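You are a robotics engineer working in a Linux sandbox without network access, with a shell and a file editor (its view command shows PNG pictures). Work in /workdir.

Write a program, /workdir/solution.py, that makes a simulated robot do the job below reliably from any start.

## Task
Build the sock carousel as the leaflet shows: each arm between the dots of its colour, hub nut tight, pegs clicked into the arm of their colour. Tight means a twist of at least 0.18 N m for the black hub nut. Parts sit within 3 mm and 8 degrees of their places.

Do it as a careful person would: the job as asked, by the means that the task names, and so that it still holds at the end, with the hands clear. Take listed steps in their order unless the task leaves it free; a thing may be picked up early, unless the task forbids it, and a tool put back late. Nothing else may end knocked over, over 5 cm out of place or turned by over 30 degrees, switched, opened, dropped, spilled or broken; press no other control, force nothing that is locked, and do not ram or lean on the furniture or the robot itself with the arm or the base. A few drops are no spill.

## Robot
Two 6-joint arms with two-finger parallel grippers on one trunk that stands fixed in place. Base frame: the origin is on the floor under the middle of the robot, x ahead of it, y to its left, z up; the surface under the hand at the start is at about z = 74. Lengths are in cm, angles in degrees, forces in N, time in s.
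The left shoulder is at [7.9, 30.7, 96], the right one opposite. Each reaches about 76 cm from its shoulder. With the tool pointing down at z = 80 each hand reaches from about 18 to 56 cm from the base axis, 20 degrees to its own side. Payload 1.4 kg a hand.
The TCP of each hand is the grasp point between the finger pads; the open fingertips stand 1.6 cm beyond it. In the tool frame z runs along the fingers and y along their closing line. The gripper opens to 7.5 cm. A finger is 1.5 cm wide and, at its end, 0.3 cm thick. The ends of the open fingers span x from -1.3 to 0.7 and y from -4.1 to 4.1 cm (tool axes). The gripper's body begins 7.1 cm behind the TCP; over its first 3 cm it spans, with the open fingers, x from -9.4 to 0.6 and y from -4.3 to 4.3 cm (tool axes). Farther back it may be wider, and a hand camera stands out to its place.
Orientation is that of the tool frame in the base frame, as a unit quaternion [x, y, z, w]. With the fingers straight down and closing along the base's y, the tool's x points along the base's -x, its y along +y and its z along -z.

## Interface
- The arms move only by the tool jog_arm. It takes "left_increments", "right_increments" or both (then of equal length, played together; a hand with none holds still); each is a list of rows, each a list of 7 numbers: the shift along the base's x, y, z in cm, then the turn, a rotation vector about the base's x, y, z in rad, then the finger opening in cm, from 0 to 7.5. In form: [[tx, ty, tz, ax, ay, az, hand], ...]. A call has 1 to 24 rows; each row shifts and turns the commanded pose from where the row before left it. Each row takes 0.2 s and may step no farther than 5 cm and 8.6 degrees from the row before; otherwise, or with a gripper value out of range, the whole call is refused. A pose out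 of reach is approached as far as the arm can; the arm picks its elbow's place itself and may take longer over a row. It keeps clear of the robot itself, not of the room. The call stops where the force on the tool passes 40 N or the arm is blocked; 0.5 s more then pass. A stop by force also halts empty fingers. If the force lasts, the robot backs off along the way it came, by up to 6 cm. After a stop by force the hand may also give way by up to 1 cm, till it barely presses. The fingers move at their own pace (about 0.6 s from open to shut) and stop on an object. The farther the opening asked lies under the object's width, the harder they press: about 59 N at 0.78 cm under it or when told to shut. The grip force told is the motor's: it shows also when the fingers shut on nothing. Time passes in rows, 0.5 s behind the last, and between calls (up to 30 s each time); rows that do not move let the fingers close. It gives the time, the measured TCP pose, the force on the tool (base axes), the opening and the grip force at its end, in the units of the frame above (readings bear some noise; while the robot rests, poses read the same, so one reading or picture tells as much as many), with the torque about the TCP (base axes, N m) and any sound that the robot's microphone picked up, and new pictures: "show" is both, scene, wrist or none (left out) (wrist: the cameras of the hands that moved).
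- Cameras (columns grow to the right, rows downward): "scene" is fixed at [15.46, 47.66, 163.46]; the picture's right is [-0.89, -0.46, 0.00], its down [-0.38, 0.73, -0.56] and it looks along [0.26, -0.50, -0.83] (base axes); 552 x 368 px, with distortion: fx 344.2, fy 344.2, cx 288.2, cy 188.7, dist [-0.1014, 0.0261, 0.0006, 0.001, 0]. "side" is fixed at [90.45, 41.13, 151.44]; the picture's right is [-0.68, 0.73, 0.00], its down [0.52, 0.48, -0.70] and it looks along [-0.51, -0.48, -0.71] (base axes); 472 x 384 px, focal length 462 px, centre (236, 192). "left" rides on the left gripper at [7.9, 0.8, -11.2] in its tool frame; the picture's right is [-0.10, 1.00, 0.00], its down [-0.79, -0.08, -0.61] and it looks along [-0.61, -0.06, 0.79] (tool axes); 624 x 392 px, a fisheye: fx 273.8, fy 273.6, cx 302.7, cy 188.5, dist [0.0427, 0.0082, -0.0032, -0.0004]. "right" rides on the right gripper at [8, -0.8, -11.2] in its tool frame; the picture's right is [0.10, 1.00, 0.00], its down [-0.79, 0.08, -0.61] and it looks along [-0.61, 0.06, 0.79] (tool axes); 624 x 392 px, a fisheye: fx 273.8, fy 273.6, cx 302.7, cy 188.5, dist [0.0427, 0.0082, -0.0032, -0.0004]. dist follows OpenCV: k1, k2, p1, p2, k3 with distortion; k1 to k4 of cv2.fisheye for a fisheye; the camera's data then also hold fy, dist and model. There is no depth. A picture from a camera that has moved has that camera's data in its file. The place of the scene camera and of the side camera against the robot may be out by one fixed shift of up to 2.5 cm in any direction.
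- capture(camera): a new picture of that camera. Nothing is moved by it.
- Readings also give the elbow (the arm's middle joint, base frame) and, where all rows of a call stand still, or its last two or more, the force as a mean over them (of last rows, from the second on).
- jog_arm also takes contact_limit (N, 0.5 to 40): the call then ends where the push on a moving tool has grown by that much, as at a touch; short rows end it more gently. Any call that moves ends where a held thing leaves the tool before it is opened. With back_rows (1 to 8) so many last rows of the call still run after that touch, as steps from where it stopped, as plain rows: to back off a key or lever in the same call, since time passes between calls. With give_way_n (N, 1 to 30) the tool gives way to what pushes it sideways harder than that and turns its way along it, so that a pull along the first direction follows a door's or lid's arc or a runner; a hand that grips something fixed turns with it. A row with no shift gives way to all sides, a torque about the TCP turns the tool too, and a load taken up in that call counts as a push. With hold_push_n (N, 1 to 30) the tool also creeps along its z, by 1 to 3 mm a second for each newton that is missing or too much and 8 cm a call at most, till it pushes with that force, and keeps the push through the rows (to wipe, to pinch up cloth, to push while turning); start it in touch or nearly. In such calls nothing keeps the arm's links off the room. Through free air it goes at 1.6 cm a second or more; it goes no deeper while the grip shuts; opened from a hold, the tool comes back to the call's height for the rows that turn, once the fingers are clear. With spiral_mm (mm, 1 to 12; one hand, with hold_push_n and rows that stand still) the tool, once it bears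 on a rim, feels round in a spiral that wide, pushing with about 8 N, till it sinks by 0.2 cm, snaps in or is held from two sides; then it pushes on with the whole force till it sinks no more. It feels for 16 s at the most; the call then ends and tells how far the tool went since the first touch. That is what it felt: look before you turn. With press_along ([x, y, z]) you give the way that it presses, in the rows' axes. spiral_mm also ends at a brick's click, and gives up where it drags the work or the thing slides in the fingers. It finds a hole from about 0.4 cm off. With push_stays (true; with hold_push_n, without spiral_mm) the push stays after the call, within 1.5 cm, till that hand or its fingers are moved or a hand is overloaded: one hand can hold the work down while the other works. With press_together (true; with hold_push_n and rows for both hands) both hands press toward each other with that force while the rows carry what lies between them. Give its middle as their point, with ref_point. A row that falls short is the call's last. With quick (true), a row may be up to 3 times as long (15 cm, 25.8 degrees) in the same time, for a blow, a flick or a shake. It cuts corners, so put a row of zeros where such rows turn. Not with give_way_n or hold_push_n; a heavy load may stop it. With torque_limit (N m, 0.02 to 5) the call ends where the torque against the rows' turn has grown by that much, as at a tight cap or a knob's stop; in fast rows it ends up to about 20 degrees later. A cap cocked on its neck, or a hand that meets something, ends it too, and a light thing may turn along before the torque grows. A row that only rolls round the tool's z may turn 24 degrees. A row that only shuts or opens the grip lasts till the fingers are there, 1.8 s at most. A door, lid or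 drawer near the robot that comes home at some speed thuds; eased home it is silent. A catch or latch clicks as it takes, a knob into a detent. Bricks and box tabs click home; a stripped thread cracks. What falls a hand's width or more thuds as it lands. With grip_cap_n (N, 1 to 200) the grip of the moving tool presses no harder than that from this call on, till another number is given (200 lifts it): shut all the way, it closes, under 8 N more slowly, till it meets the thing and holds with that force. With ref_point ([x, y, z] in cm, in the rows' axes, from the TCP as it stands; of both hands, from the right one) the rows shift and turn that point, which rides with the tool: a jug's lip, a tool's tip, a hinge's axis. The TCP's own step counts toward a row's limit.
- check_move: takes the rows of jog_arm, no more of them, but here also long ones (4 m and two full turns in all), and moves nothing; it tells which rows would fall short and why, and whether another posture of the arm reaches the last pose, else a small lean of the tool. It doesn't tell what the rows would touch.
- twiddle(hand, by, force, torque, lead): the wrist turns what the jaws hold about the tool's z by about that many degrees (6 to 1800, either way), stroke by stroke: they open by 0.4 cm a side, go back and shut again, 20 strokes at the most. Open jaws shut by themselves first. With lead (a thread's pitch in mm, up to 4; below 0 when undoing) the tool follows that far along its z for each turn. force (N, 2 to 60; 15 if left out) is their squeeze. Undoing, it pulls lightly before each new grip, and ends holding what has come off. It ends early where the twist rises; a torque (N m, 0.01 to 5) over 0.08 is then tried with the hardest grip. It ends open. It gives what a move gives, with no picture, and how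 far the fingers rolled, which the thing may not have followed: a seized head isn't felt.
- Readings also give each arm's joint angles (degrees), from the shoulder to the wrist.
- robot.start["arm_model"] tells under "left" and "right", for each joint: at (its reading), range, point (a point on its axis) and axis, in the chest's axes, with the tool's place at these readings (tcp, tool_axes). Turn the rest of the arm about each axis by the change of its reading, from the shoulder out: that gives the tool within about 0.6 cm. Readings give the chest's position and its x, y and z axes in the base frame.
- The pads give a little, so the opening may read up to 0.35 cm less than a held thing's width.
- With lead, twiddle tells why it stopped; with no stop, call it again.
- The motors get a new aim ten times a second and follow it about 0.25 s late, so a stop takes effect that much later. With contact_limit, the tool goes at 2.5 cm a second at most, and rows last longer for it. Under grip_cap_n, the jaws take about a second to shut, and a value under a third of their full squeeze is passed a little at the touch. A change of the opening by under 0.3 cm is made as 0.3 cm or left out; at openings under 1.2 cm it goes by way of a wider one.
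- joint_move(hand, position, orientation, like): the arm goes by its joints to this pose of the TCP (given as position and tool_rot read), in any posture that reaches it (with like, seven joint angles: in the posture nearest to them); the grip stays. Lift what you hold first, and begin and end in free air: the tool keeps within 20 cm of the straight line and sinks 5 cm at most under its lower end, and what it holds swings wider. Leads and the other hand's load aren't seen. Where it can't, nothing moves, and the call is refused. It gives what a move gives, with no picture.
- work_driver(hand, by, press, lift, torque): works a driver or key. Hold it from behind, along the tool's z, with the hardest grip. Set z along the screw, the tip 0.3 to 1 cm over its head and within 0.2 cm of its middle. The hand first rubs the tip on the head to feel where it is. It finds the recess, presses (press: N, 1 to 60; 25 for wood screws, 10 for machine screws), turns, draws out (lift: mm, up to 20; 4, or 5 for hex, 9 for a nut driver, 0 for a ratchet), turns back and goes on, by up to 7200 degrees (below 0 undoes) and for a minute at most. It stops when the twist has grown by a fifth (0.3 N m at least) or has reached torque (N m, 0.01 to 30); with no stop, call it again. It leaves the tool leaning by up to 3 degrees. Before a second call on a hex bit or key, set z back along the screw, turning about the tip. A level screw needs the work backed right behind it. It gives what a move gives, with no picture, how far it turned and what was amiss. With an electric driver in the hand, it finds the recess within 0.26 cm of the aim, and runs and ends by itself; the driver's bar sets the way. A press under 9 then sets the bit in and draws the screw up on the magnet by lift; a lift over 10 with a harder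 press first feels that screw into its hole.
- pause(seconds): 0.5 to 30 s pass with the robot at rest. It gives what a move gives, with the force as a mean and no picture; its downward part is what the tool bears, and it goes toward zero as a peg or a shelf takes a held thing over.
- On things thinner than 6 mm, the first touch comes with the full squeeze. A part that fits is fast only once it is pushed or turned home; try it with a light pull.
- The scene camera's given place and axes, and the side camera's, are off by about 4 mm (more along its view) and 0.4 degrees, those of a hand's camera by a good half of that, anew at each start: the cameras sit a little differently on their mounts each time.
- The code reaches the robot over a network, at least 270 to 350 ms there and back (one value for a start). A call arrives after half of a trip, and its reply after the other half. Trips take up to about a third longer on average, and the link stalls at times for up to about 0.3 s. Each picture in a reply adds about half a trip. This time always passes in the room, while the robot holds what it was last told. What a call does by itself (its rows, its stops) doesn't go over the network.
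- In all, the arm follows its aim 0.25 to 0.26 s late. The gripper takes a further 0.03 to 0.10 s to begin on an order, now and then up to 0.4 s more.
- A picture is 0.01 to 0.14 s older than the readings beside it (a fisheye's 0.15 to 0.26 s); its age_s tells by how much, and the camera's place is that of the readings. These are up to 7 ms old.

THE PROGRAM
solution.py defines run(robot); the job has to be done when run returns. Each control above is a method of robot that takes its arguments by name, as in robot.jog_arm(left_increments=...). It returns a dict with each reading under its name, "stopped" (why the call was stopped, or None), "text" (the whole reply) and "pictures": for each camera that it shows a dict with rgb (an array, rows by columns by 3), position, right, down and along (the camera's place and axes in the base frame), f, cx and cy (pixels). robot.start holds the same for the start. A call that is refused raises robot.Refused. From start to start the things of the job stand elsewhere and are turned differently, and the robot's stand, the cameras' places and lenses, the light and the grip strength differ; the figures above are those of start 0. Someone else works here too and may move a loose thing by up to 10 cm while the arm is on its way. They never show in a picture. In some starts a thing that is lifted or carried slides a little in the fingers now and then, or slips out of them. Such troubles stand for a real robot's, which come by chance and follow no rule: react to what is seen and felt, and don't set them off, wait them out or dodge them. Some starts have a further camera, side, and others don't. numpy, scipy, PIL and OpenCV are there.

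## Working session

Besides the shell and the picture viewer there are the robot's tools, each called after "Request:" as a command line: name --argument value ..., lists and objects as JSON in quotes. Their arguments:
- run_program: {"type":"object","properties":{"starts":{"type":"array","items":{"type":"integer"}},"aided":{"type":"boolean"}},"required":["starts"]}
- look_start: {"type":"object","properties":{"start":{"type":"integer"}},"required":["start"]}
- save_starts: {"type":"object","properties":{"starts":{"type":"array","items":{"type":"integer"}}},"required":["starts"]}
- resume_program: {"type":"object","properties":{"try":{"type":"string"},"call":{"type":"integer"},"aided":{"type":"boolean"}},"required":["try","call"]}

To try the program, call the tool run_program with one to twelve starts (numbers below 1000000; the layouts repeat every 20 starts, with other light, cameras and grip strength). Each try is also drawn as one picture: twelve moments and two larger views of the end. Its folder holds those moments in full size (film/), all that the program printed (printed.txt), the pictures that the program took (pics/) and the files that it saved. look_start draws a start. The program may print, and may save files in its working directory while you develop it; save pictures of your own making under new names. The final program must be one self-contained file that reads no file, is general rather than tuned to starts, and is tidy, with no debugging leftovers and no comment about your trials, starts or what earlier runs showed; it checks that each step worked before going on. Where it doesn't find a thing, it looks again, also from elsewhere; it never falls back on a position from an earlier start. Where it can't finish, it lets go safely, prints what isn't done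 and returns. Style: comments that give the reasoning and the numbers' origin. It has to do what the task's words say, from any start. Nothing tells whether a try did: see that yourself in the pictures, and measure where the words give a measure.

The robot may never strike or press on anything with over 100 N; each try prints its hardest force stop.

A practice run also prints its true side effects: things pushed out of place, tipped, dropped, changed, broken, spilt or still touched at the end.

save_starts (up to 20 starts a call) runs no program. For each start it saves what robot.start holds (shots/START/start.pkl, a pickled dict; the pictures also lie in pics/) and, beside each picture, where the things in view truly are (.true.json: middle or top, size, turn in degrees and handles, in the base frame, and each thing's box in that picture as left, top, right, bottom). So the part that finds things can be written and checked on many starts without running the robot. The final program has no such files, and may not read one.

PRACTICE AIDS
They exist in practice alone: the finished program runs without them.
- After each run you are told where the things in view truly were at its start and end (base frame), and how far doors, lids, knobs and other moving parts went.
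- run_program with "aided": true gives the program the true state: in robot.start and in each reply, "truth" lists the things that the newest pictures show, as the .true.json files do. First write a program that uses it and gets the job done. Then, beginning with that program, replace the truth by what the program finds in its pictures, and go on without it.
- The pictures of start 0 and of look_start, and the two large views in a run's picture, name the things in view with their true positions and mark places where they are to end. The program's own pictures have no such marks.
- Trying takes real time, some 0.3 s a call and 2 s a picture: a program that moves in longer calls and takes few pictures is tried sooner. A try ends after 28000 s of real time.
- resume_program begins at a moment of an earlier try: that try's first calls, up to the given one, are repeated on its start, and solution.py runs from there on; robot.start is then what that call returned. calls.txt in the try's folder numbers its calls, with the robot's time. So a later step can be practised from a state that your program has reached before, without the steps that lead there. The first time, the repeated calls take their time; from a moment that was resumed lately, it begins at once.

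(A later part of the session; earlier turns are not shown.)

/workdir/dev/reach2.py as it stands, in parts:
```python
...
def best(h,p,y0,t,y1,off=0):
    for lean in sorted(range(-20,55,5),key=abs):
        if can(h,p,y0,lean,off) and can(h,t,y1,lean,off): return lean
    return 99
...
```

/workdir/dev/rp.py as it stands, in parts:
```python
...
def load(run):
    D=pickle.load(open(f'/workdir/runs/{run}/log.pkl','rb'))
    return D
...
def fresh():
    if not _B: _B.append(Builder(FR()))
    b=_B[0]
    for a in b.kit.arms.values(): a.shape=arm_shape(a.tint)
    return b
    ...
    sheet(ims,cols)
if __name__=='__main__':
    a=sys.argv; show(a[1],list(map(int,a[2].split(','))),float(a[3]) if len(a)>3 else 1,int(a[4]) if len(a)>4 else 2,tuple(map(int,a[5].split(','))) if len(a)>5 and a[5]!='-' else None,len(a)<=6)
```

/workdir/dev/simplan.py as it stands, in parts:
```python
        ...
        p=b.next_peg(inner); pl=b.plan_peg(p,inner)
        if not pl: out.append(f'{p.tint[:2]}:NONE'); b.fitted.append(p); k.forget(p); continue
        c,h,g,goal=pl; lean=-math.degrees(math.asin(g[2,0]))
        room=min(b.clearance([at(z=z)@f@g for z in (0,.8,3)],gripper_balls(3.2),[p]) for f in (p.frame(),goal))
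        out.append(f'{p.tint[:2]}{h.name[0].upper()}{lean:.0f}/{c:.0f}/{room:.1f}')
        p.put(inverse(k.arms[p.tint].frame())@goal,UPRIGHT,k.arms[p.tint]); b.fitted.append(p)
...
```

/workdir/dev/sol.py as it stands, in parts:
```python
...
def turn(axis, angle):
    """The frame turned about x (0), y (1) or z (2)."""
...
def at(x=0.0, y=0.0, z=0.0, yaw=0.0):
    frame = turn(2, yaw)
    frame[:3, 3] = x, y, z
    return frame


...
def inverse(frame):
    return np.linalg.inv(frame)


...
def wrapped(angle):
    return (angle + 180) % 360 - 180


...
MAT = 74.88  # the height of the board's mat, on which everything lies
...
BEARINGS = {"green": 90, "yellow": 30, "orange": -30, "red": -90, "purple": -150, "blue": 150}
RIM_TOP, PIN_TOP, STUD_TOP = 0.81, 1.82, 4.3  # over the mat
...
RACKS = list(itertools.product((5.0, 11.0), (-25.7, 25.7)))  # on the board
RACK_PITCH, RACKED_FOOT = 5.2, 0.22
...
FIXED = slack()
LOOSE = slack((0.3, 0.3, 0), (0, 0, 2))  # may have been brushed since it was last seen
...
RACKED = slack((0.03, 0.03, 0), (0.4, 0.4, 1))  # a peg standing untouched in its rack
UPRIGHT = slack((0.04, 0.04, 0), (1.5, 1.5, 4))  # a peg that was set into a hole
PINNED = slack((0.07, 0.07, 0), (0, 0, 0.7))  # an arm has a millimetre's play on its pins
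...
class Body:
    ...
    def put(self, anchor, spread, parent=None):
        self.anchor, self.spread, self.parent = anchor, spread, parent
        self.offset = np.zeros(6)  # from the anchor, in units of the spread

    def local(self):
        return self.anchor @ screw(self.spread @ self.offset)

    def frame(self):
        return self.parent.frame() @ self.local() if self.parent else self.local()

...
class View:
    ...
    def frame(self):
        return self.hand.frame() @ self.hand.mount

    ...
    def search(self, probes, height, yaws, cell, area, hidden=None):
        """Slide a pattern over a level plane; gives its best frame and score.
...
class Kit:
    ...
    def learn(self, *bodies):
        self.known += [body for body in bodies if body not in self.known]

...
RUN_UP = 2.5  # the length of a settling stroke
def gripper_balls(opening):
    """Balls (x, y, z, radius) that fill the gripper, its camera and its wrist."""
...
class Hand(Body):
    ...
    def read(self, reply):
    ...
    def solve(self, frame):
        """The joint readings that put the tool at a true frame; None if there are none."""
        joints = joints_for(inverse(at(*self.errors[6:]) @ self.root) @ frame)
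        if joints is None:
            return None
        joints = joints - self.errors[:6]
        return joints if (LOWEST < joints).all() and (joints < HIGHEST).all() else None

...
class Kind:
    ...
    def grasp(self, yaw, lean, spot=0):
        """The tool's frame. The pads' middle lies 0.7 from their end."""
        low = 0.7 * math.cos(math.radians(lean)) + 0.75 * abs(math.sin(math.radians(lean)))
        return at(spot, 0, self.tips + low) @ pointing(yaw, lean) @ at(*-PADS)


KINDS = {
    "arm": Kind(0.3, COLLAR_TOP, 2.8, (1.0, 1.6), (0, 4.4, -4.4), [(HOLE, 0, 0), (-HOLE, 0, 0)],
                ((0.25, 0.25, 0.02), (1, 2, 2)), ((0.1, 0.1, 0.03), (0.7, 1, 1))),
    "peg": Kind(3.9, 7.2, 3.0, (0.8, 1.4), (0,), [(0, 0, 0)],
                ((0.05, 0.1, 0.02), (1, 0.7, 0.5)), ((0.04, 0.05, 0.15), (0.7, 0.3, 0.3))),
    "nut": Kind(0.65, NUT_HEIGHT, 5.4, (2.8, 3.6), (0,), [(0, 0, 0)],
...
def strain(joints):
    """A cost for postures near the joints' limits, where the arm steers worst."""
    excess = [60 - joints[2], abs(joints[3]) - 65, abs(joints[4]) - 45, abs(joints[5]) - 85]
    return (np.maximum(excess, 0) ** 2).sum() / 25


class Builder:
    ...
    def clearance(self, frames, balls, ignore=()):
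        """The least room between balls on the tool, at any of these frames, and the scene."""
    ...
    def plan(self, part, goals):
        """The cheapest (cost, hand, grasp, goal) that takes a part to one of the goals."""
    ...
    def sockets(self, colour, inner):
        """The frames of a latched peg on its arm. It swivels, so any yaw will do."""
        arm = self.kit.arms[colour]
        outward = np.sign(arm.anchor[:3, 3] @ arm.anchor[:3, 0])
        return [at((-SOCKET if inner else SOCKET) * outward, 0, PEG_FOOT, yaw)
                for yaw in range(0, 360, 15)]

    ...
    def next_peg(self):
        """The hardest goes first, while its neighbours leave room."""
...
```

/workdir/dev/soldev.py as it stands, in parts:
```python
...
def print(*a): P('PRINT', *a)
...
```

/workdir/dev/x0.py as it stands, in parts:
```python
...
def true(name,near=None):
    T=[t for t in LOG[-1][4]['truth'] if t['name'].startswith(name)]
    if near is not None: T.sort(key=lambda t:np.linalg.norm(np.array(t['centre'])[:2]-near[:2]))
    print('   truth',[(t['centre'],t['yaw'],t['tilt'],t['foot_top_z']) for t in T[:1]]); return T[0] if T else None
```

```bash
cd /workdir/dev; cat > sp2.py <<'P'
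from rp import *
import json,time
def heading(frame): return math.degrees(math.atan2(frame[1, 0], frame[0, 0]))
def layouts():
    S={}
    for s in range(20):
        T=json.load(open(f'/workdir/shots/{s}/pics/000_scene.true.json')); T=T if isinstance(T,list) else T['things']
        P=[t for t in T if 'peg' in t['name']]
        if len(P)<10: continue
        c=np.array([t['centre'] for t in P]); x,y=(c.min(0)+c.max(0))[:2]/2
        S.setdefault((round(x-8),round(y)),[]).append(s)
    return S
ORDER={-1:{'red':(5,-1),'blue':(5,0),'orange':(5,1),'yellow':(11,-1),'purple':(11,0),'green':(11,1)},1:{'blue':(5,-1),'orange':(5,0),'green':(5,1),'red':(11,-1),'yellow':(11,0),'purple':(11,1)}}
def make(x,y,dx=0,yaw=0,seed=None):
    b=fresh(); k=b.kit; b.fitted=[]; k.known=[]
    k.board.put(at(x,y,MAT),FIXED); k.wheel.put(at(x+dx,y,MAT,yaw),LOOSE)
    for h in b.hands:
        h.held=None; h.errors=np.zeros(9) if seed is None else np.random.default_rng(seed+h.side+1).normal(size=9)*([1,1.5,1.5,2,2,2,.4,.4,.4])
    for c,a in k.arms.items(): a.put(turn(2,BEARINGS[c])@at(7.9,0,RIM_TOP),PINNED,k.wheel)
    k.nut.put(at(z=2.01),FIXED,k.wheel)
    for i,p in enumerate(k.pegs):
        side=-1 if i<6 else 1; rx,j=ORDER[side][p.tint]
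        p.put(at(0,j*RACK_PITCH,RACKED_FOOT),RACKED,k.racks[RACKS.index((rx,25.7*side))])
    k.learn(k.wheel,k.board,*k.racks,*k.arms.values(),k.nut,*k.pegs); b.fitted=[*k.arms.values(),k.nut]
    return b
if __name__=='__main__':
    S=layouts(); print(S)
    old=Builder.sockets; Builder.sockets=lambda s,c,i: old(s,c,i)[::12]
    for tips in map(float,sys.argv[1].split(',')):
        K=KINDS['peg']; K.tips=tips; K.hover=7.8-tips; print('tips',tips)
        for (x,y) in sorted(S):
            for dx,yaw in ((0,0),(2.5,-6)):
                b=make(x,y,dx,yaw); k=b.kit; out=[]
                for n in range(12):
                    p=b.next_peg(); arm=k.arms[p.tint]; pl=b.plan(p,arm.frame()@b.sockets(p.tint,n<6))
                    if not pl: out.append(f'{p.tint[:2]}:NONE'); goal=arm.frame()@b.sockets(p.tint,n<6)[0]
                    else:
                        c,h,g,goal=pl; lean=-math.degrees(math.asin(g[2,0]))
                        room=b.clearance([at(z=z)@goal@g for z in (0,.8,3)],gripper_balls(3.0),[p])
                        out.append(f'{p.tint[:2]}{h.name[0].upper()}{lean:.0f}/{c:.0f}/{room:.1f}')
                    p.put(inverse(arm.frame())@goal,UPRIGHT,arm); b.fitted.append(p)
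                print(x,y,dx,' '.join(sorted(out[:6])),'|',' '.join(sorted(out[6:])))
P
time python sp2.py 3.9,4.7
```

```text
{(44, -11): [0, 1], (49, -1): [2, 10], (39, -6): [3, 4, 6, 9, 12, 14, 15, 17], (49, 4): [5, 8, 11, 16, 18], (44, -16): [7], (44, -6): [13], (49, -11): [19]}
tips 3.9
39 -6 0 blR5/4/3.2 grR5/2/2.3 orL25/21/1.5 puR5/0/1.7 reL25/23/3.2 yeR5/3/2.3 | blL5/1/2.2 grL5/3/2.2 orR5/3/2.4 puL5/7/2.2 reR5/3/2.2 yeL30/34/2.3
39 -6 2.5 blR5/4/1.7 grR5/4/2.3 orL30/26/1.4 puR5/1/1.7 reL30/29/3.2 yeR10/7/2.1 | blL5/1/2.2 grL5/3/2.2 orR10/8/1.3 puL5/8/2.2 reR5/3/2.2 yeL35/45/1.7
44 -16 0 blR5/3/1.7 grR15/14/1.9 orR5/2/2.3 puR15/13/1.9 reR40/53/2.9 yeR20/16/3.2 | blL15/15/2.7 grL25/23/3.2 orR40/48/0.3 pu:NONE reR5/8/2.2 ye:NONE
44 -16 2.5 blR5/3/1.7 grR15/14/1.9 orR5/3/2.3 puR15/13/1.9 reR40/52/2.7 yeR20/16/3.2 | blL20/16/3.0 grL35/38/3.2 orR40/48/0.3 pu:NONE reR5/8/2.2 ye:NONE
44 -11 0 blR5/3/1.7 grR15/13/3.2 orL40/42/1.2 puR15/10/1.9 reL40/53/3.2 yeR15/13/1.9 | blL10/7/2.5 grL10/13/2.5 orR15/13/3.1 pu:NONE reR5/4/2.2 ye:NONE
44 -11 2.5 blR5/3/1.7 grR15/13/1.9 orL40/50/1.2 puR15/10/1.9 reL50/70/3.2 yeR15/14/1.9 | blL10/7/2.5 grL25/26/3.2 orR20/19/2.8 pu:NONE reR5/4/2.2 ye:NONE
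44 -6 0 blR5/3/1.7 grR15/13/3.2 orL30/30/1.4 puR15/10/1.9 reL35/34/3.2 yeR15/12/1.9 | blL5/3/2.2 grL5/3/2.2 orR20/19/2.8 puL15/43/2.7 reR5/4/2.2 yeL40/73/0.3
44 -6 2.5 blR5/4/1.7 grR20/18/1.7 orL35/32/1.2 puR15/10/1.9 reL40/49/3.2 yeL45/65/3.2 | blL5/2/2.2 grL10/15/2.5 orR25/26/2.6 puL25/37/3.2 reR5/3/2.2 yeR30/27/2.3
49 -11 0 blR10/12/1.8 grR25/24/1.5 orL45/59/1.1 puR25/21/2.2 reL50/83/3.2 yeR25/25/1.5 | blL20/18/3.0 grL25/29/3.2 orR30/29/2.3 pu:NONE reR15/15/2.7 ye:NONE
49 -11 2.5 blR10/12/1.8 grR25/27/3.2 orL50/65/3.2 puR25/21/3.2 reR15/14/1.9 yeR30/25/1.4 | blL20/17/3.0 grL40/62/3.2 orR35/36/1.7 pu:NONE re:NONE ye:NONE
49 -1 0 blL15/10/1.9 grR35/36/3.0 orL35/30/1.2 puR25/21/2.2 reL35/41/3.2 yeR30/27/1.4 | blR10/14/2.5 grL10/11/2.5 orR40/56/0.3 puL25/29/3.2 reR10/11/2.5 yeL40/80/0.3
49 -1 2.5 blL15/10/1.9 grR40/46/2.6 orL35/36/1.2 puR25/21/2.2 reL45/66/3.2 yeR35/32/1.2 | blR25/49/3.2 grL25/32/3.2 or:NONE puL25/26/3.2 reR10/12/2.5 ye:NONE
49 4 0 blR35/64/3.2 grR40/52/1.2 orR50/78/3.2 puL25/25/2.2 reL30/30/1.4 yeR35/35/1.2 | blL10/8/2.5 grL10/12/2.5 orL35/37/1.7 puR25/22/3.2 reR15/15/2.7 yeL35/41/1.7
49 4 2.5 blL10/8/1.8 grR45/61/3.2 orL30/29/1.4 puL25/25/2.2 reL35/46/3.0 yeR40/45/1.2 | bl:NONE grL15/20/2.7 or:NONE puR25/23/3.2 reR20/19/3.0 yeL40/57/0.3
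tips 4.7
39 -6 0 blR5/4/3.7 grR5/2/2.4 orL25/22/2.0 puR5/0/1.8 reL25/24/3.9 yeR5/5/2.4 | blL5/1/2.4 grL5/3/2.4 orR5/4/2.5 puL5/8/2.4 reR5/3/2.4 yeL30/36/2.6
39 -6 2.5 blR5/4/1.8 grR5/6/2.4 orL30/26/1.8 puR5/1/1.8 reL30/30/4.0 yeR10/8/2.3 | blL5/1/2.4 grL5/3/2.4 orR10/9/1.5 puL5/10/2.4 reR5/3/2.4 yeL35/48/2.4
44 -16 0 blR5/3/1.8 grR15/14/2.2 orR5/2/2.4 puR15/13/2.2 reR40/53/3.5 yeR20/16/3.8 | blL15/15/2.9 grL25/24/3.4 orR40/48/1.1 pu:NONE reR5/8/2.4 ye:NONE
44 -16 2.5 blR5/3/1.8 grR15/14/2.2 orR5/4/2.4 puR15/13/2.2 reR40/52/3.3 yeR20/16/3.8 | blL20/16/3.2 grL35/39/3.6 orR40/48/1.1 pu:NONE reR5/8/2.4 ye:NONE
44 -11 0 blR5/3/1.8 grR15/13/3.9 orL40/43/1.5 puR15/10/2.2 reL45/54/4.0 yeR15/13/2.2 | blL10/7/2.7 grL15/14/2.9 orR15/13/3.2 pu:NONE reR5/4/2.4 ye:NONE
44 -11 2.5 blR5/3/1.8 grR15/13/2.2 orL45/51/1.4 puR15/10/2.2 reL50/71/4.0 yeR15/14/2.2 | blL10/7/2.7 grL25/28/3.4 orR20/20/3.1 pu:NONE reR5/4/2.4 ye:NONE
44 -6 0 blR5/3/1.8 grR15/13/3.9 orL30/31/1.8 puR15/10/2.2 reL35/35/4.0 yeR15/12/2.2 | blL5/3/2.4 grL5/4/2.4 orR20/20/3.1 puL20/54/3.2 reR5/4/2.4 yeL40/80/1.1
44 -6 2.5 blR5/4/1.8 grR20/19/2.1 orL35/33/1.7 puR15/10/2.2 reL40/51/4.0 yeL45/67/4.0 | blL5/2/2.4 grL15/16/2.9 orR25/28/2.9 puL25/41/3.4 reR5/3/2.4 yeR30/28/2.6
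49 -11 0 blR10/12/2.0 grR25/24/2.0 orL45/60/1.4 puR25/21/2.5 reL50/86/4.0 yeR25/25/2.0 | blL20/18/3.2 grL30/30/3.5 orR30/29/2.6 pu:NONE reR15/15/2.9 ye:NONE
49 -11 2.5 blR10/13/2.0 grR25/28/3.9 orL50/66/3.9 puR25/21/3.9 reR15/14/2.2 yeR30/25/1.8 | blL20/17/3.2 grL45/64/3.2 orR35/37/2.4 pu:NONE re:NONE ye:NONE
49 -1 0 blL15/10/2.2 grR35/36/3.6 orL35/30/1.7 puR25/21/2.5 reL35/43/4.0 yeR30/28/1.8 | blR10/16/2.7 grL10/12/2.7 orR40/58/1.1 puL25/31/3.4 reR10/11/2.7 yeL45/82/-0.2
49 -1 2.5 blR35/54/4.0 grR40/47/1.5 orR45/71/1.4 puR25/21/2.5 reL45/69/4.0 yeR35/32/1.7 | blL15/10/2.9 grL25/35/3.4 orL45/77/-0.2 puL25/27/3.4 reR15/14/2.9 ye:NONE
49 4 0 blR40/71/4.0 grR40/54/1.5 orR50/81/3.9 puL25/25/2.5 reL30/31/1.8 yeR35/37/1.7 | blL10/8/2.7 grL10/12/2.7 orL35/39/2.4 puR25/22/3.4 reR15/16/2.9 yeL35/43/2.4
49 4 2.5 blL10/8/2.0 grR45/63/4.0 orL30/30/1.8 puL25/25/2.5 reL35/49/3.6 yeR40/46/1.5 | bl:NONE grL15/23/2.9 or:NONE puR25/23/3.4 reR20/20/3.2 yeL40/59/1.1
real	0m35.696s
user	0m35.243s
sys	0m0.112s
```

```bash
cd /workdir/dev; cat > sp3.py <<'P'
from sp2 import *
K=KINDS['peg']; BALLS=gripper_balls(3.0)
ELB,ROOM=38,0.7
def askew(p): return -wrapped(2*heading(p.local()))/2
def swing(b,h,p,tool,angle):
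    axis=at(*p.frame()[:3,3]); got=0; worst=0
    for yaw in np.linspace(0,angle,1+math.ceil(abs(angle)/5))[1:]:
        f=axis@turn(2,yaw)@inverse(axis)@tool; j=h.solve(f)
        if j is None or j[2]<ELB or b.clearance([f],BALLS,[p])<ROOM: break
        got=yaw; worst=max(worst,strain(j))
    return got,worst
def regrip(b,p,lift):
    a=askew(p); best=None
    for h,yaw,lean,ang in itertools.product(b.hands,(0,180),range(0,56,5),(a,a-180*np.sign(a))):
        tool=p.frame()@at(z=lift)@K.grasp(yaw,lean)
        ends=[h.solve(at(z=z)@tool) for z in (0,K.hover-lift+RUN_UP)]
        if any(e is None for e in ends) or b.clearance([tool],BALLS,[p])<ROOM: continue
        got,w=swing(b,h,p,tool,ang); rest=abs(wrapped(2*(ang-got))/2)
        c=(round(rest),max(w,*map(strain,ends))+abs(lean-10))
        if best is None or c<best[0]: best=c,h,lean,got
    return best
if __name__=='__main__':
  for lift in map(float,sys.argv[1].split(',')):
    print('lift',lift)
    for (x,y) in sorted(layouts()):
        for dx,yaw in ((0,0),(0,-8),(2.5,-4)):
            b=make(x,y,dx,yaw); k=b.kit; out=[]
            for n in range(12):
                p=b.next_peg(); arm=k.arms[p.tint]; pl=b.plan(p,arm.frame()@b.sockets(p.tint,n<6))
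                c,h,g,goal=pl; lean=-math.degrees(math.asin(g[2,0]))
                p.put(inverse(arm.frame())@goal,UPRIGHT,arm); b.fitted.append(p)
                a=askew(p); got,w=swing(b,h,p,goal@g,a); p.put(p.local()@turn(2,got),UPRIGHT,arm)
                s=f'{p.tint[:2]}{"io"[n>5]}{h.name[0].upper()}{lean:.0f}:{a:.0f}>{askew(p):.0f}'; m=0
                while abs(askew(p))>2:
                    r=regrip(b,p,lift); m+=1
                    if not r or r[0][0]>abs(askew(p))-2: s+='!!!'; break
                    p.put(p.local()@turn(2,r[3]),UPRIGHT,arm); s+=f',{r[1].name[0].upper()}{r[2]}/{r[0][1]:.0f}>{askew(p):.0f}'
                if m: out.append(s)
            print(x,y,dx,yaw,'  '.join(out))
P
time python sp3.py 0,1.5
```

```text
lift 0.0
39 -6 0 0 
39 -6 0 -8 
39 -6 2.5 -4 yeoL25:60>5,R25/15>-0
44 -16 0 0 yeiL35:75>47,R10/0>-0  oroR40:-60>-60,R10/3>-0  puoL35:90>45,R10/0>-0
44 -16 0 -8 yeiL40:75>28,R10/0>-0  oroR40:-60>-60,R10/0>-0  puoL30:75>40,R10/0>-0
44 -16 2.5 -4 yeiL40:75>42,R15/5>-0  oroR40:-60>-60,R15/7>-0  puoL35:90>45,R10/0>-0
44 -11 0 0 reiL35:-45>-5,R10/0>-0  yeoL35:60>25,R25/15>-0  puoL25:90>30,R10/0>-0
44 -11 0 -8 reiL35:-45>-5,R10/0>-0  yeiL35:60>15,R10/3>-0  puoL20:75>15,R10/0>-0
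44 -11 2.5 -4 reiL40:-45>-5,R10/0>-0  yeiL35:60>25,R15/9>-0  puoL25:75>30,R10/0>-0
44 -6 0 0 yeoL30:60>10,R30/20>-0
44 -6 0 -8 reiL25:-45>-5,R10/0>-0  yeoL30:60>10,R30/20>-0
44 -6 2.5 -4 reiL30:-45>-5,R10/0>-0  yeoL35:60>15,R35/25>-0
49 -11 0 0 reiL45:-45>-5,R10/0>-0  yeiL40:75>28,R20/14>-0  puoL30:90>40,R10/0>-0
49 -11 0 -8 reiL40:-45>-20,R10/0>-0  yeiL40:60>25,R25/15>-0  puoL30:75>20,R10/0>-0
49 -11 2.5 -4 reiL45:-45>-20,R10/5>-0  yeiL45:60>30,R30/20>-0  puoL35:75>30,R10/0>-0  groL25:-60>-10,L35/31>-0
49 -1 0 0 yeoL35:60>5!!!  oroR30:-60>-10,R35/38>-0
49 -1 0 -8 yeoL35:45>9!!!  oroR30:-60>-5,R35/53>-0
49 -1 2.5 -4 reiL30:-60>-15,R30/31>-0  griR30:45>4,R40/32>-0  yeoL40:60>60,L35/43>25!!!  oroR35:-60>-15!!!
49 4 0 0 oroR35:-60>-20,L35/51>-0
49 4 0 -8 oroR35:-60>-20,L35/42>-0  bloR20:-90>-25,L10/0>-0
49 4 2.5 -4 griR35:45>14,R45/38>-0  reiL25:-60>-5,R35/28>-0  oroR40:-60>-60,R35/43>-35!!!  yeoL35:45>4!!!  bloR25:-75>-20,L10/0>-0
lift 1.5
39 -6 0 0 
39 -6 0 -8 
39 -6 2.5 -4 yeoL25:60>5,R25/15>-0
44 -16 0 0 yeiL35:75>47,R10/0>-0  oroR40:-60>-60,R10/3>-0  puoL35:90>45,R10/0>-0
44 -16 0 -8 yeiL40:75>28,R10/0>-0  oroR40:-60>-60,R10/0>-0  puoL30:75>40,R10/0>-0
44 -16 2.5 -4 yeiL40:75>42,R15/5>-0  oroR40:-60>-60,R15/7>-0  puoL35:90>45,R10/0>-0
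44 -11 0 0 reiL35:-45>-5,R10/0>-0  yeoL35:60>25,R25/15>-0  puoL25:90>30,R10/0>-0
44 -11 0 -8 reiL35:-45>-5,R10/0>-0  yeiL35:60>15,R10/3>-0  puoL20:75>15,R10/0>-0
44 -11 2.5 -4 reiL40:-45>-5,R10/0>-0  yeiL35:60>25,R15/9>-0  puoL25:75>30,R10/0>-0
44 -6 0 0 yeoL30:60>10,R30/20>-0
44 -6 0 -8 reiL25:-45>-5,R10/0>-0  yeoL30:60>10,R30/20>-0
44 -6 2.5 -4 reiL30:-45>-5,R10/0>-0  yeoL35:60>15,R35/25>-0
49 -11 0 0 reiL45:-45>-5,R10/0>-0  yeiL40:75>28,R20/14>-0  puoL30:90>40,R10/0>-0
49 -11 0 -8 reiL40:-45>-20,R10/0>-0  yeiL40:60>25,R25/15>-0  puoL30:75>20,R10/0>-0
49 -11 2.5 -4 reiL45:-45>-20,R10/5>-0  yeiL45:60>30,R30/20>-0  puoL35:75>30,R10/0>-0  groL25:-60>-10,L40/33>-0
49 -1 0 0 yeoL35:60>5,R40/37>-0  oroR30:-60>-10,R40/35>-0
49 -1 0 -8 yeoL35:45>9,R40/42>-0  oroR30:-60>-5,R40/39>-0
49 -1 2.5 -4 reiL30:-60>-15,R30/31>-0  griR30:45>4,R40/32>-0  yeoL40:60>60,L40/48>10!!!  oroR35:-60>-15,R40/47>-5!!!
49 4 0 0 oroR35:-60>-20,L40/32>-0
49 4 0 -8 oroR35:-60>-20,L40/31>-0  bloR20:-90>-25,L10/0>-0
49 4 2.5 -4 griR35:45>14,R45/40>-0  reiL25:-60>-5,R35/28>-0  oroR40:-60>-60,R45/38>-20,L40/49>-0  yeoL35:45>4,L40/40>-0  bloR25:-75>-20,L10/0>-0
real	2m27.354s
user	2m22.233s
sys	0m0.115s
```

```bash
cd /workdir; for s in 116 118 125 162 119 113 147 114; do echo "== $s $(grep -o 'board \[.*' runs/031_start$s/log.txt)"; python - $s <<'P'
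import re,sys
L=open(f'runs/031_start{sys.argv[1]}/log.txt').read().split('\n'); out=[]; last=None; w=None
for l in L:
    m=re.search(r'look\d+ (\w) .* wheel \[\s*([-\d.]+)\s+([-\d.]+)\s*\] ([-\d.]+)',l)
    if m:
        w=tuple(map(float,m.groups()[1:]))
        if last is None or abs(w[0]-last[0])+abs(w[1]-last[1])>0.45 or abs(w[2]-last[2])>2: out.append('%.1f,%.1f,%.0f'%w); last=w
    m=re.search(r'STEP (.*)',l)
    if m and (m[1]=='nut' or 'peg' in m[1] and 'PEG' not in out): out.append('NUT' if m[1]=='nut' else 'PEG')
print(' '.join(out))
P
done; awk '/STEP nut/{n++} n==2' runs/031_start162/log.txt | head -50 | cut -c1-200
```

```text
== 116 board [49.77  3.67 74.88] -3.966640081348386
49.8,3.7,-4 NUT NUT PEG 50.1,3.9,-5 50.4,3.7,-5 51.2,3.8,-6
== 118 board [49.33  4.08 74.88] 0.941721249054308
49.4,4.1,1 NUT NUT 49.7,3.8,1 49.9,3.6,1 50.3,3.5,1 50.6,3.2,1 PEG 50.9,3.3,2 51.4,3.3,1 51.9,3.3,1
== 125 board [48.38  5.54 74.88] -0.00045333261129023623
48.4,5.6,-0 NUT NUT 48.2,5.9,-0 PEG 48.5,6.2,-0 48.9,6.4,-0 49.3,6.5,0
== 162 board [48.14 -1.49 74.88] 0.25755384098422385
48.2,-1.4,0 48.6,-1.8,1 NUT NUT 49.0,-1.9,1 49.3,-1.6,1 49.7,-1.7,1 49.9,-1.3,0 PEG 50.3,-1.8,1 50.9,-1.9,2 51.2,-2.1,1 51.6,-1.9,2
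== 119 board [48.87 -8.2  74.88] -0.19141527260251148
48.9,-8.2,-0 NUT NUT 48.7,-8.4,0 PEG 48.9,-8.8,-0 49.2,-9.0,0 49.4,-9.2,-0
== 113 board [44.45 -4.59 74.88] 0.03882626072732756
44.5,-4.6,-0 NUT NUT 44.2,-4.8,0 PEG
== 147 board [ 45.4  -16.35  74.88] -0.16263445638597207
45.3,-16.4,-0 NUT NUT 44.9,-16.5,-0 44.6,-16.6,-0 PEG 44.9,-17.1,0 45.1,-17.4,-1 45.5,-17.2,1 45.7,-17.5,2
== 114 board [41.5  -4.71 74.88] 0.008627360093731355
41.5,-4.7,0 NUT NUT 41.2,-4.9,-2 PEG
[ 182  420.4] ==== STEP nut
[ 182  420.4]   route room 4.3 rows 17 top 86.0
[ 184  425.7]   look64 r sup 0.86 corr [-0.25  0.37 -0.02  0.07 -0.02  0.56] wheel [48.68 -1.79] 1.0 119/129 nut 34/55 off [ 0.01 -0.02 -0.01  0.    0.    0.  ] z 3.20
[ 185  430.1]     stroke [ 0.05  0.13  0.75  0.16 -0.27 -0.  ]
[ 186  430.1]   look65 r sup 0.88 corr [ 0.16 -0.48  0.02 -0.08 -0.09 -0.35] wheel [48.66 -1.94] 1.1 125/127 nut 29/54 off [ 0.   -0.02  0.    0.    0.    0.  ] z 3.21
[ 187  434.5]     stroke [-0.04  0.07  0.05  0.1   0.16 -0.05]
[ 188  434.5]   look66 r sup 0.87 corr [-0.    0.    0.   -0.1  -0.03 -0.01] wheel [48.66 -1.94] 1.0 119/127 nut 31/54 off [ 0.   -0.02 -0.    0.    0.    0.  ] z 3.21
[ 188  434.5]   settled [-0.04  0.08  0.06 -0.    0.13 -0.02] q [31.91 61.45 45.25 65.91 19.81 72.43] lag [ 0.35  1.58  1.12 -1.05  0.87  0.75]
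[ 190  438.9]   width 3.18
[ 191  441.6]     wind F15 [2.8, 1.8, 14.4] [0.01, -0.23, 0.15] yaw 62
[ 192  444.0]     wind F15 [-4.0, -3.5, 14.9] [0.0, -0.01, 0.11] yaw 17
[ 193  446.5]     wind F15 [-5.1, -4.5, 13.9] [-0.12, 0.1, 0.12] yaw -28
[ 194  447.9]     wind F15 [-1.9, -3.2, 14.6] [-0.5, 0.67, 0.14] yaw -32
[ 196  451.1]   width 5.37
[ 197  452.9]   route room 4.1 rows 26 top 86.1
[ 200  461.9]   look67 r sup 0.87 corr [-0.25  0.41 -0.05  0.06  0.07  0.37] wheel [48.63 -1.83] 1.1 127/130 nut 33/54 off [ 0.02 -0.01 -0.01  0.    0.    0.  ] z 3.12
[ 201  466.3]     stroke [0.03 0.07 0.53 0.07 0.1  0.02]
[ 202  466.3]   look68 r sup 0.88 corr [ 0.22 -0.43  0.06 -0.02 -0.09 -0.45] wheel [48.62 -1.98] 1.0 122/126 nut 30/55 off [ 0.   -0.01  0.01  0.    0.    0.  ] z 3.14
[ 203  470.6]     stroke [-0.01  0.14  0.22  0.34 -0.3   0.1 ]
[ 204  470.6]   look69 r sup 0.88 corr [ 0.01  0.04 -0.01  0.02  0.02  0.05] wheel [48.62 -1.94] 1.0 123/127 nut 30/54 off [-0.   -0.01 -0.    0.    0.    0.  ] z 3.13
[ 204  470.6]   settled [-0.    0.15  0.23  0.35 -0.28  0.16] q [31.94 60.8  46.31 65.06 19.87 72.65] lag [ 0.43  1.09  1.55 -1.39  0.74  0.65]
[ 206  475.8]   width 3.22
[ 207  478.4]     wind F15 [1.6, -0.2, 11.7] [0.03, -0.08, 0.07] yaw 62
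[ 208  480.9]     wind F15 [-4.6, -3.9, 13.9] [0.09, 0.01, 0.11] yaw 17
[ 209  483.3]     wind F15 [-4.7, -4.1, 13.5] [-0.06, 0.13, 0.13] yaw -28
[ 210  484.8]     wind F15 [-3.7, -3.7, 13.8] [-0.16, 0.23, 0.08] yaw -33
[ 212  488.3]   width 5.4
[ 213  490.2]   route room 4.1 rows 26 top 86.0
[ 216  499.1]   look70 r sup 0.86 corr [-0.26  0.35 -0.13  0.04  0.08  0.44] wheel [48.58 -1.88] 1.0 126/131 nut 35/54 off [ 0.01 -0.01 -0.    0.    0.    0.  ] z 3.04
[ 217  503.6]     stroke [-0.02  0.1   0.67  0.29 -0.16 -0.12]
[ 218  503.6]   look71 r sup 0.88 corr [ 0.26 -0.38  0.13  0.02 -0.11 -0.38] wheel [48.57 -1.96] 1.0 125/127 nut 30/54 off [ 0.01 -0.01  0.01  0.    0.    0.  ] z 3.06
[ 219  508.0]     stroke [ 0.01 -0.01 -0.04 -0.13 -0.16 -0.06]
[ 220  508.0]   look72 r sup 0.88 corr [ 0.01  0.01 -0.01 -0.12  0.01 -0.09] wheel [48.56 -1.96] 1.0 122/126 nut 30/53 off [-0.   -0.02  0.01  0.    0.    0.  ] z 3.06
[ 220  508.0]   settled [ 0.03  0.01 -0.04 -0.25 -0.15 -0.13] q [31.94 61.07 46.5  64.9  19.46 72.37] lag [ 0.4   1.89  0.33 -0.56  0.7   0.85]
[ 222  512.5]   width 3.26
[ 223  515.1]     wind F15 [4.9, 2.1, 13.7] [0.0, -0.08, 0.12] yaw 62
[ 224  517.6]     wind F15 [-5.8, -4.3, 14.6] [0.03, -0.1, 0.11] yaw 17
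[ 225  520.0]     wind F15 [-3.4, -3.7, 15.0] [-0.09, 0.18, 0.09] yaw -28
[ 226  521.7]     wind F15 [-4.8, -3.2, 14.6] [-0.1, 0.14, 0.09] yaw -38
[ 228  524.4]   width 5.44
[ 229  526.3]   route room 4.1 rows 27 top 86.0
[ 232  535.6]   look73 r sup 0.87 corr [-0.22  0.34 -0.05  0.08  0.1   0.44] wheel [48.7  -1.82] 1.0 127/129 nut 33/55 off [ 0.01 -0.02  0.    0.    0.    0.  ] z 2.98
[ 233  540.0]     stroke [-0.18  0.03  0.36 -0.02  0.17  0.09]
[ 234  540.0]   look74 r sup 0.88 corr [ 0.23 -0.33  0.04  0.02 -0.06 -0.51] wheel [48.68 -1.92] 1.0 124/127 nut 30/53 off [ 0.   -0.03  0.    0.    0.    0.  ] z 2.98
[ 234  540.0]   settled [ 0.07 -0.18  0.4   0.    0.12 -0.36] q [31.6  61.35 45.14 66.15 19.72 72.49] lag [ 0.45  1.29 -0.02  0.03  0.85  0.65]
[ 236  544.6]   width 3.26
[ 237  547.3]     wind F15 [4.0, 2.4, 13.1] [0.04, -0.05, 0.12] yaw 61
[ 238  549.8]     wind F15 [-5.1, -3.0, 14.9] [-0.02, -0.09, 0.08] yaw 17
[ 239  552.2]     wind F15 [-4.8, -4.5, 14.8] [0.08, -0.17, 0.1] yaw -28
[ 240  553.9]     wind F15 [-5.8, -3.5, 14.7] [-0.16, 0.05, 0.09] yaw -38
```

```bash
cd /workdir; python - <<'P'
import re,glob,numpy as np
np.set_printoptions(precision=2,suppress=True,linewidth=200)
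O=[];G=[]
for f in sorted(glob.glob('runs/031_*/log.txt')):
    arm=False
    for l in open(f):
        if 'pressed True' in l:
            arm=True; G.append([float(x) for x in re.search(r'height \S+ \[(.*?)\]',l)[1].split()])
        elif arm and ' look' in l:
            m=re.search(r'peg (\d+)/(\d+) off \[(.*?)\]',l); arm=False
            O.append([int(m[1]),int(m[2])]+[float(x) for x in m[3].split()])
O=np.array(O);G=np.array(G);print(len(O)); print(np.percentile(O,[0,5,50,95,100],axis=0)); print(np.percentile(O[:,0]/O[:,1],[0,5,50])); print(np.percentile(G,[0,5,50,95,100],axis=0))
P
```

```text
144
[[13.   13.   -0.01 -0.03  0.   -1.15 -1.48 -4.02]
 [18.   19.15 -0.01 -0.02  0.   -0.68 -0.99 -2.14]
 [33.   34.   -0.   -0.    0.   -0.08 -0.18  0.58]
 [40.   41.    0.    0.03  0.    0.34  0.89  3.25]
 [42.   42.    0.01  0.03  0.    0.61  1.34  4.17]]
[0.76 0.85 0.95]
[[-0.15 -0.3  -2.57 -1.08 -1.41  0.  ]
 [-0.1  -0.17 -2.33 -0.68 -1.06  0.04]
 [ 0.    0.   -1.63 -0.01 -0.13  0.27]
 [ 0.3   0.17 -1.42  0.44  0.18  0.5 ]
 [ 0.43  0.42 -1.26  1.08  0.33  0.58]]
```

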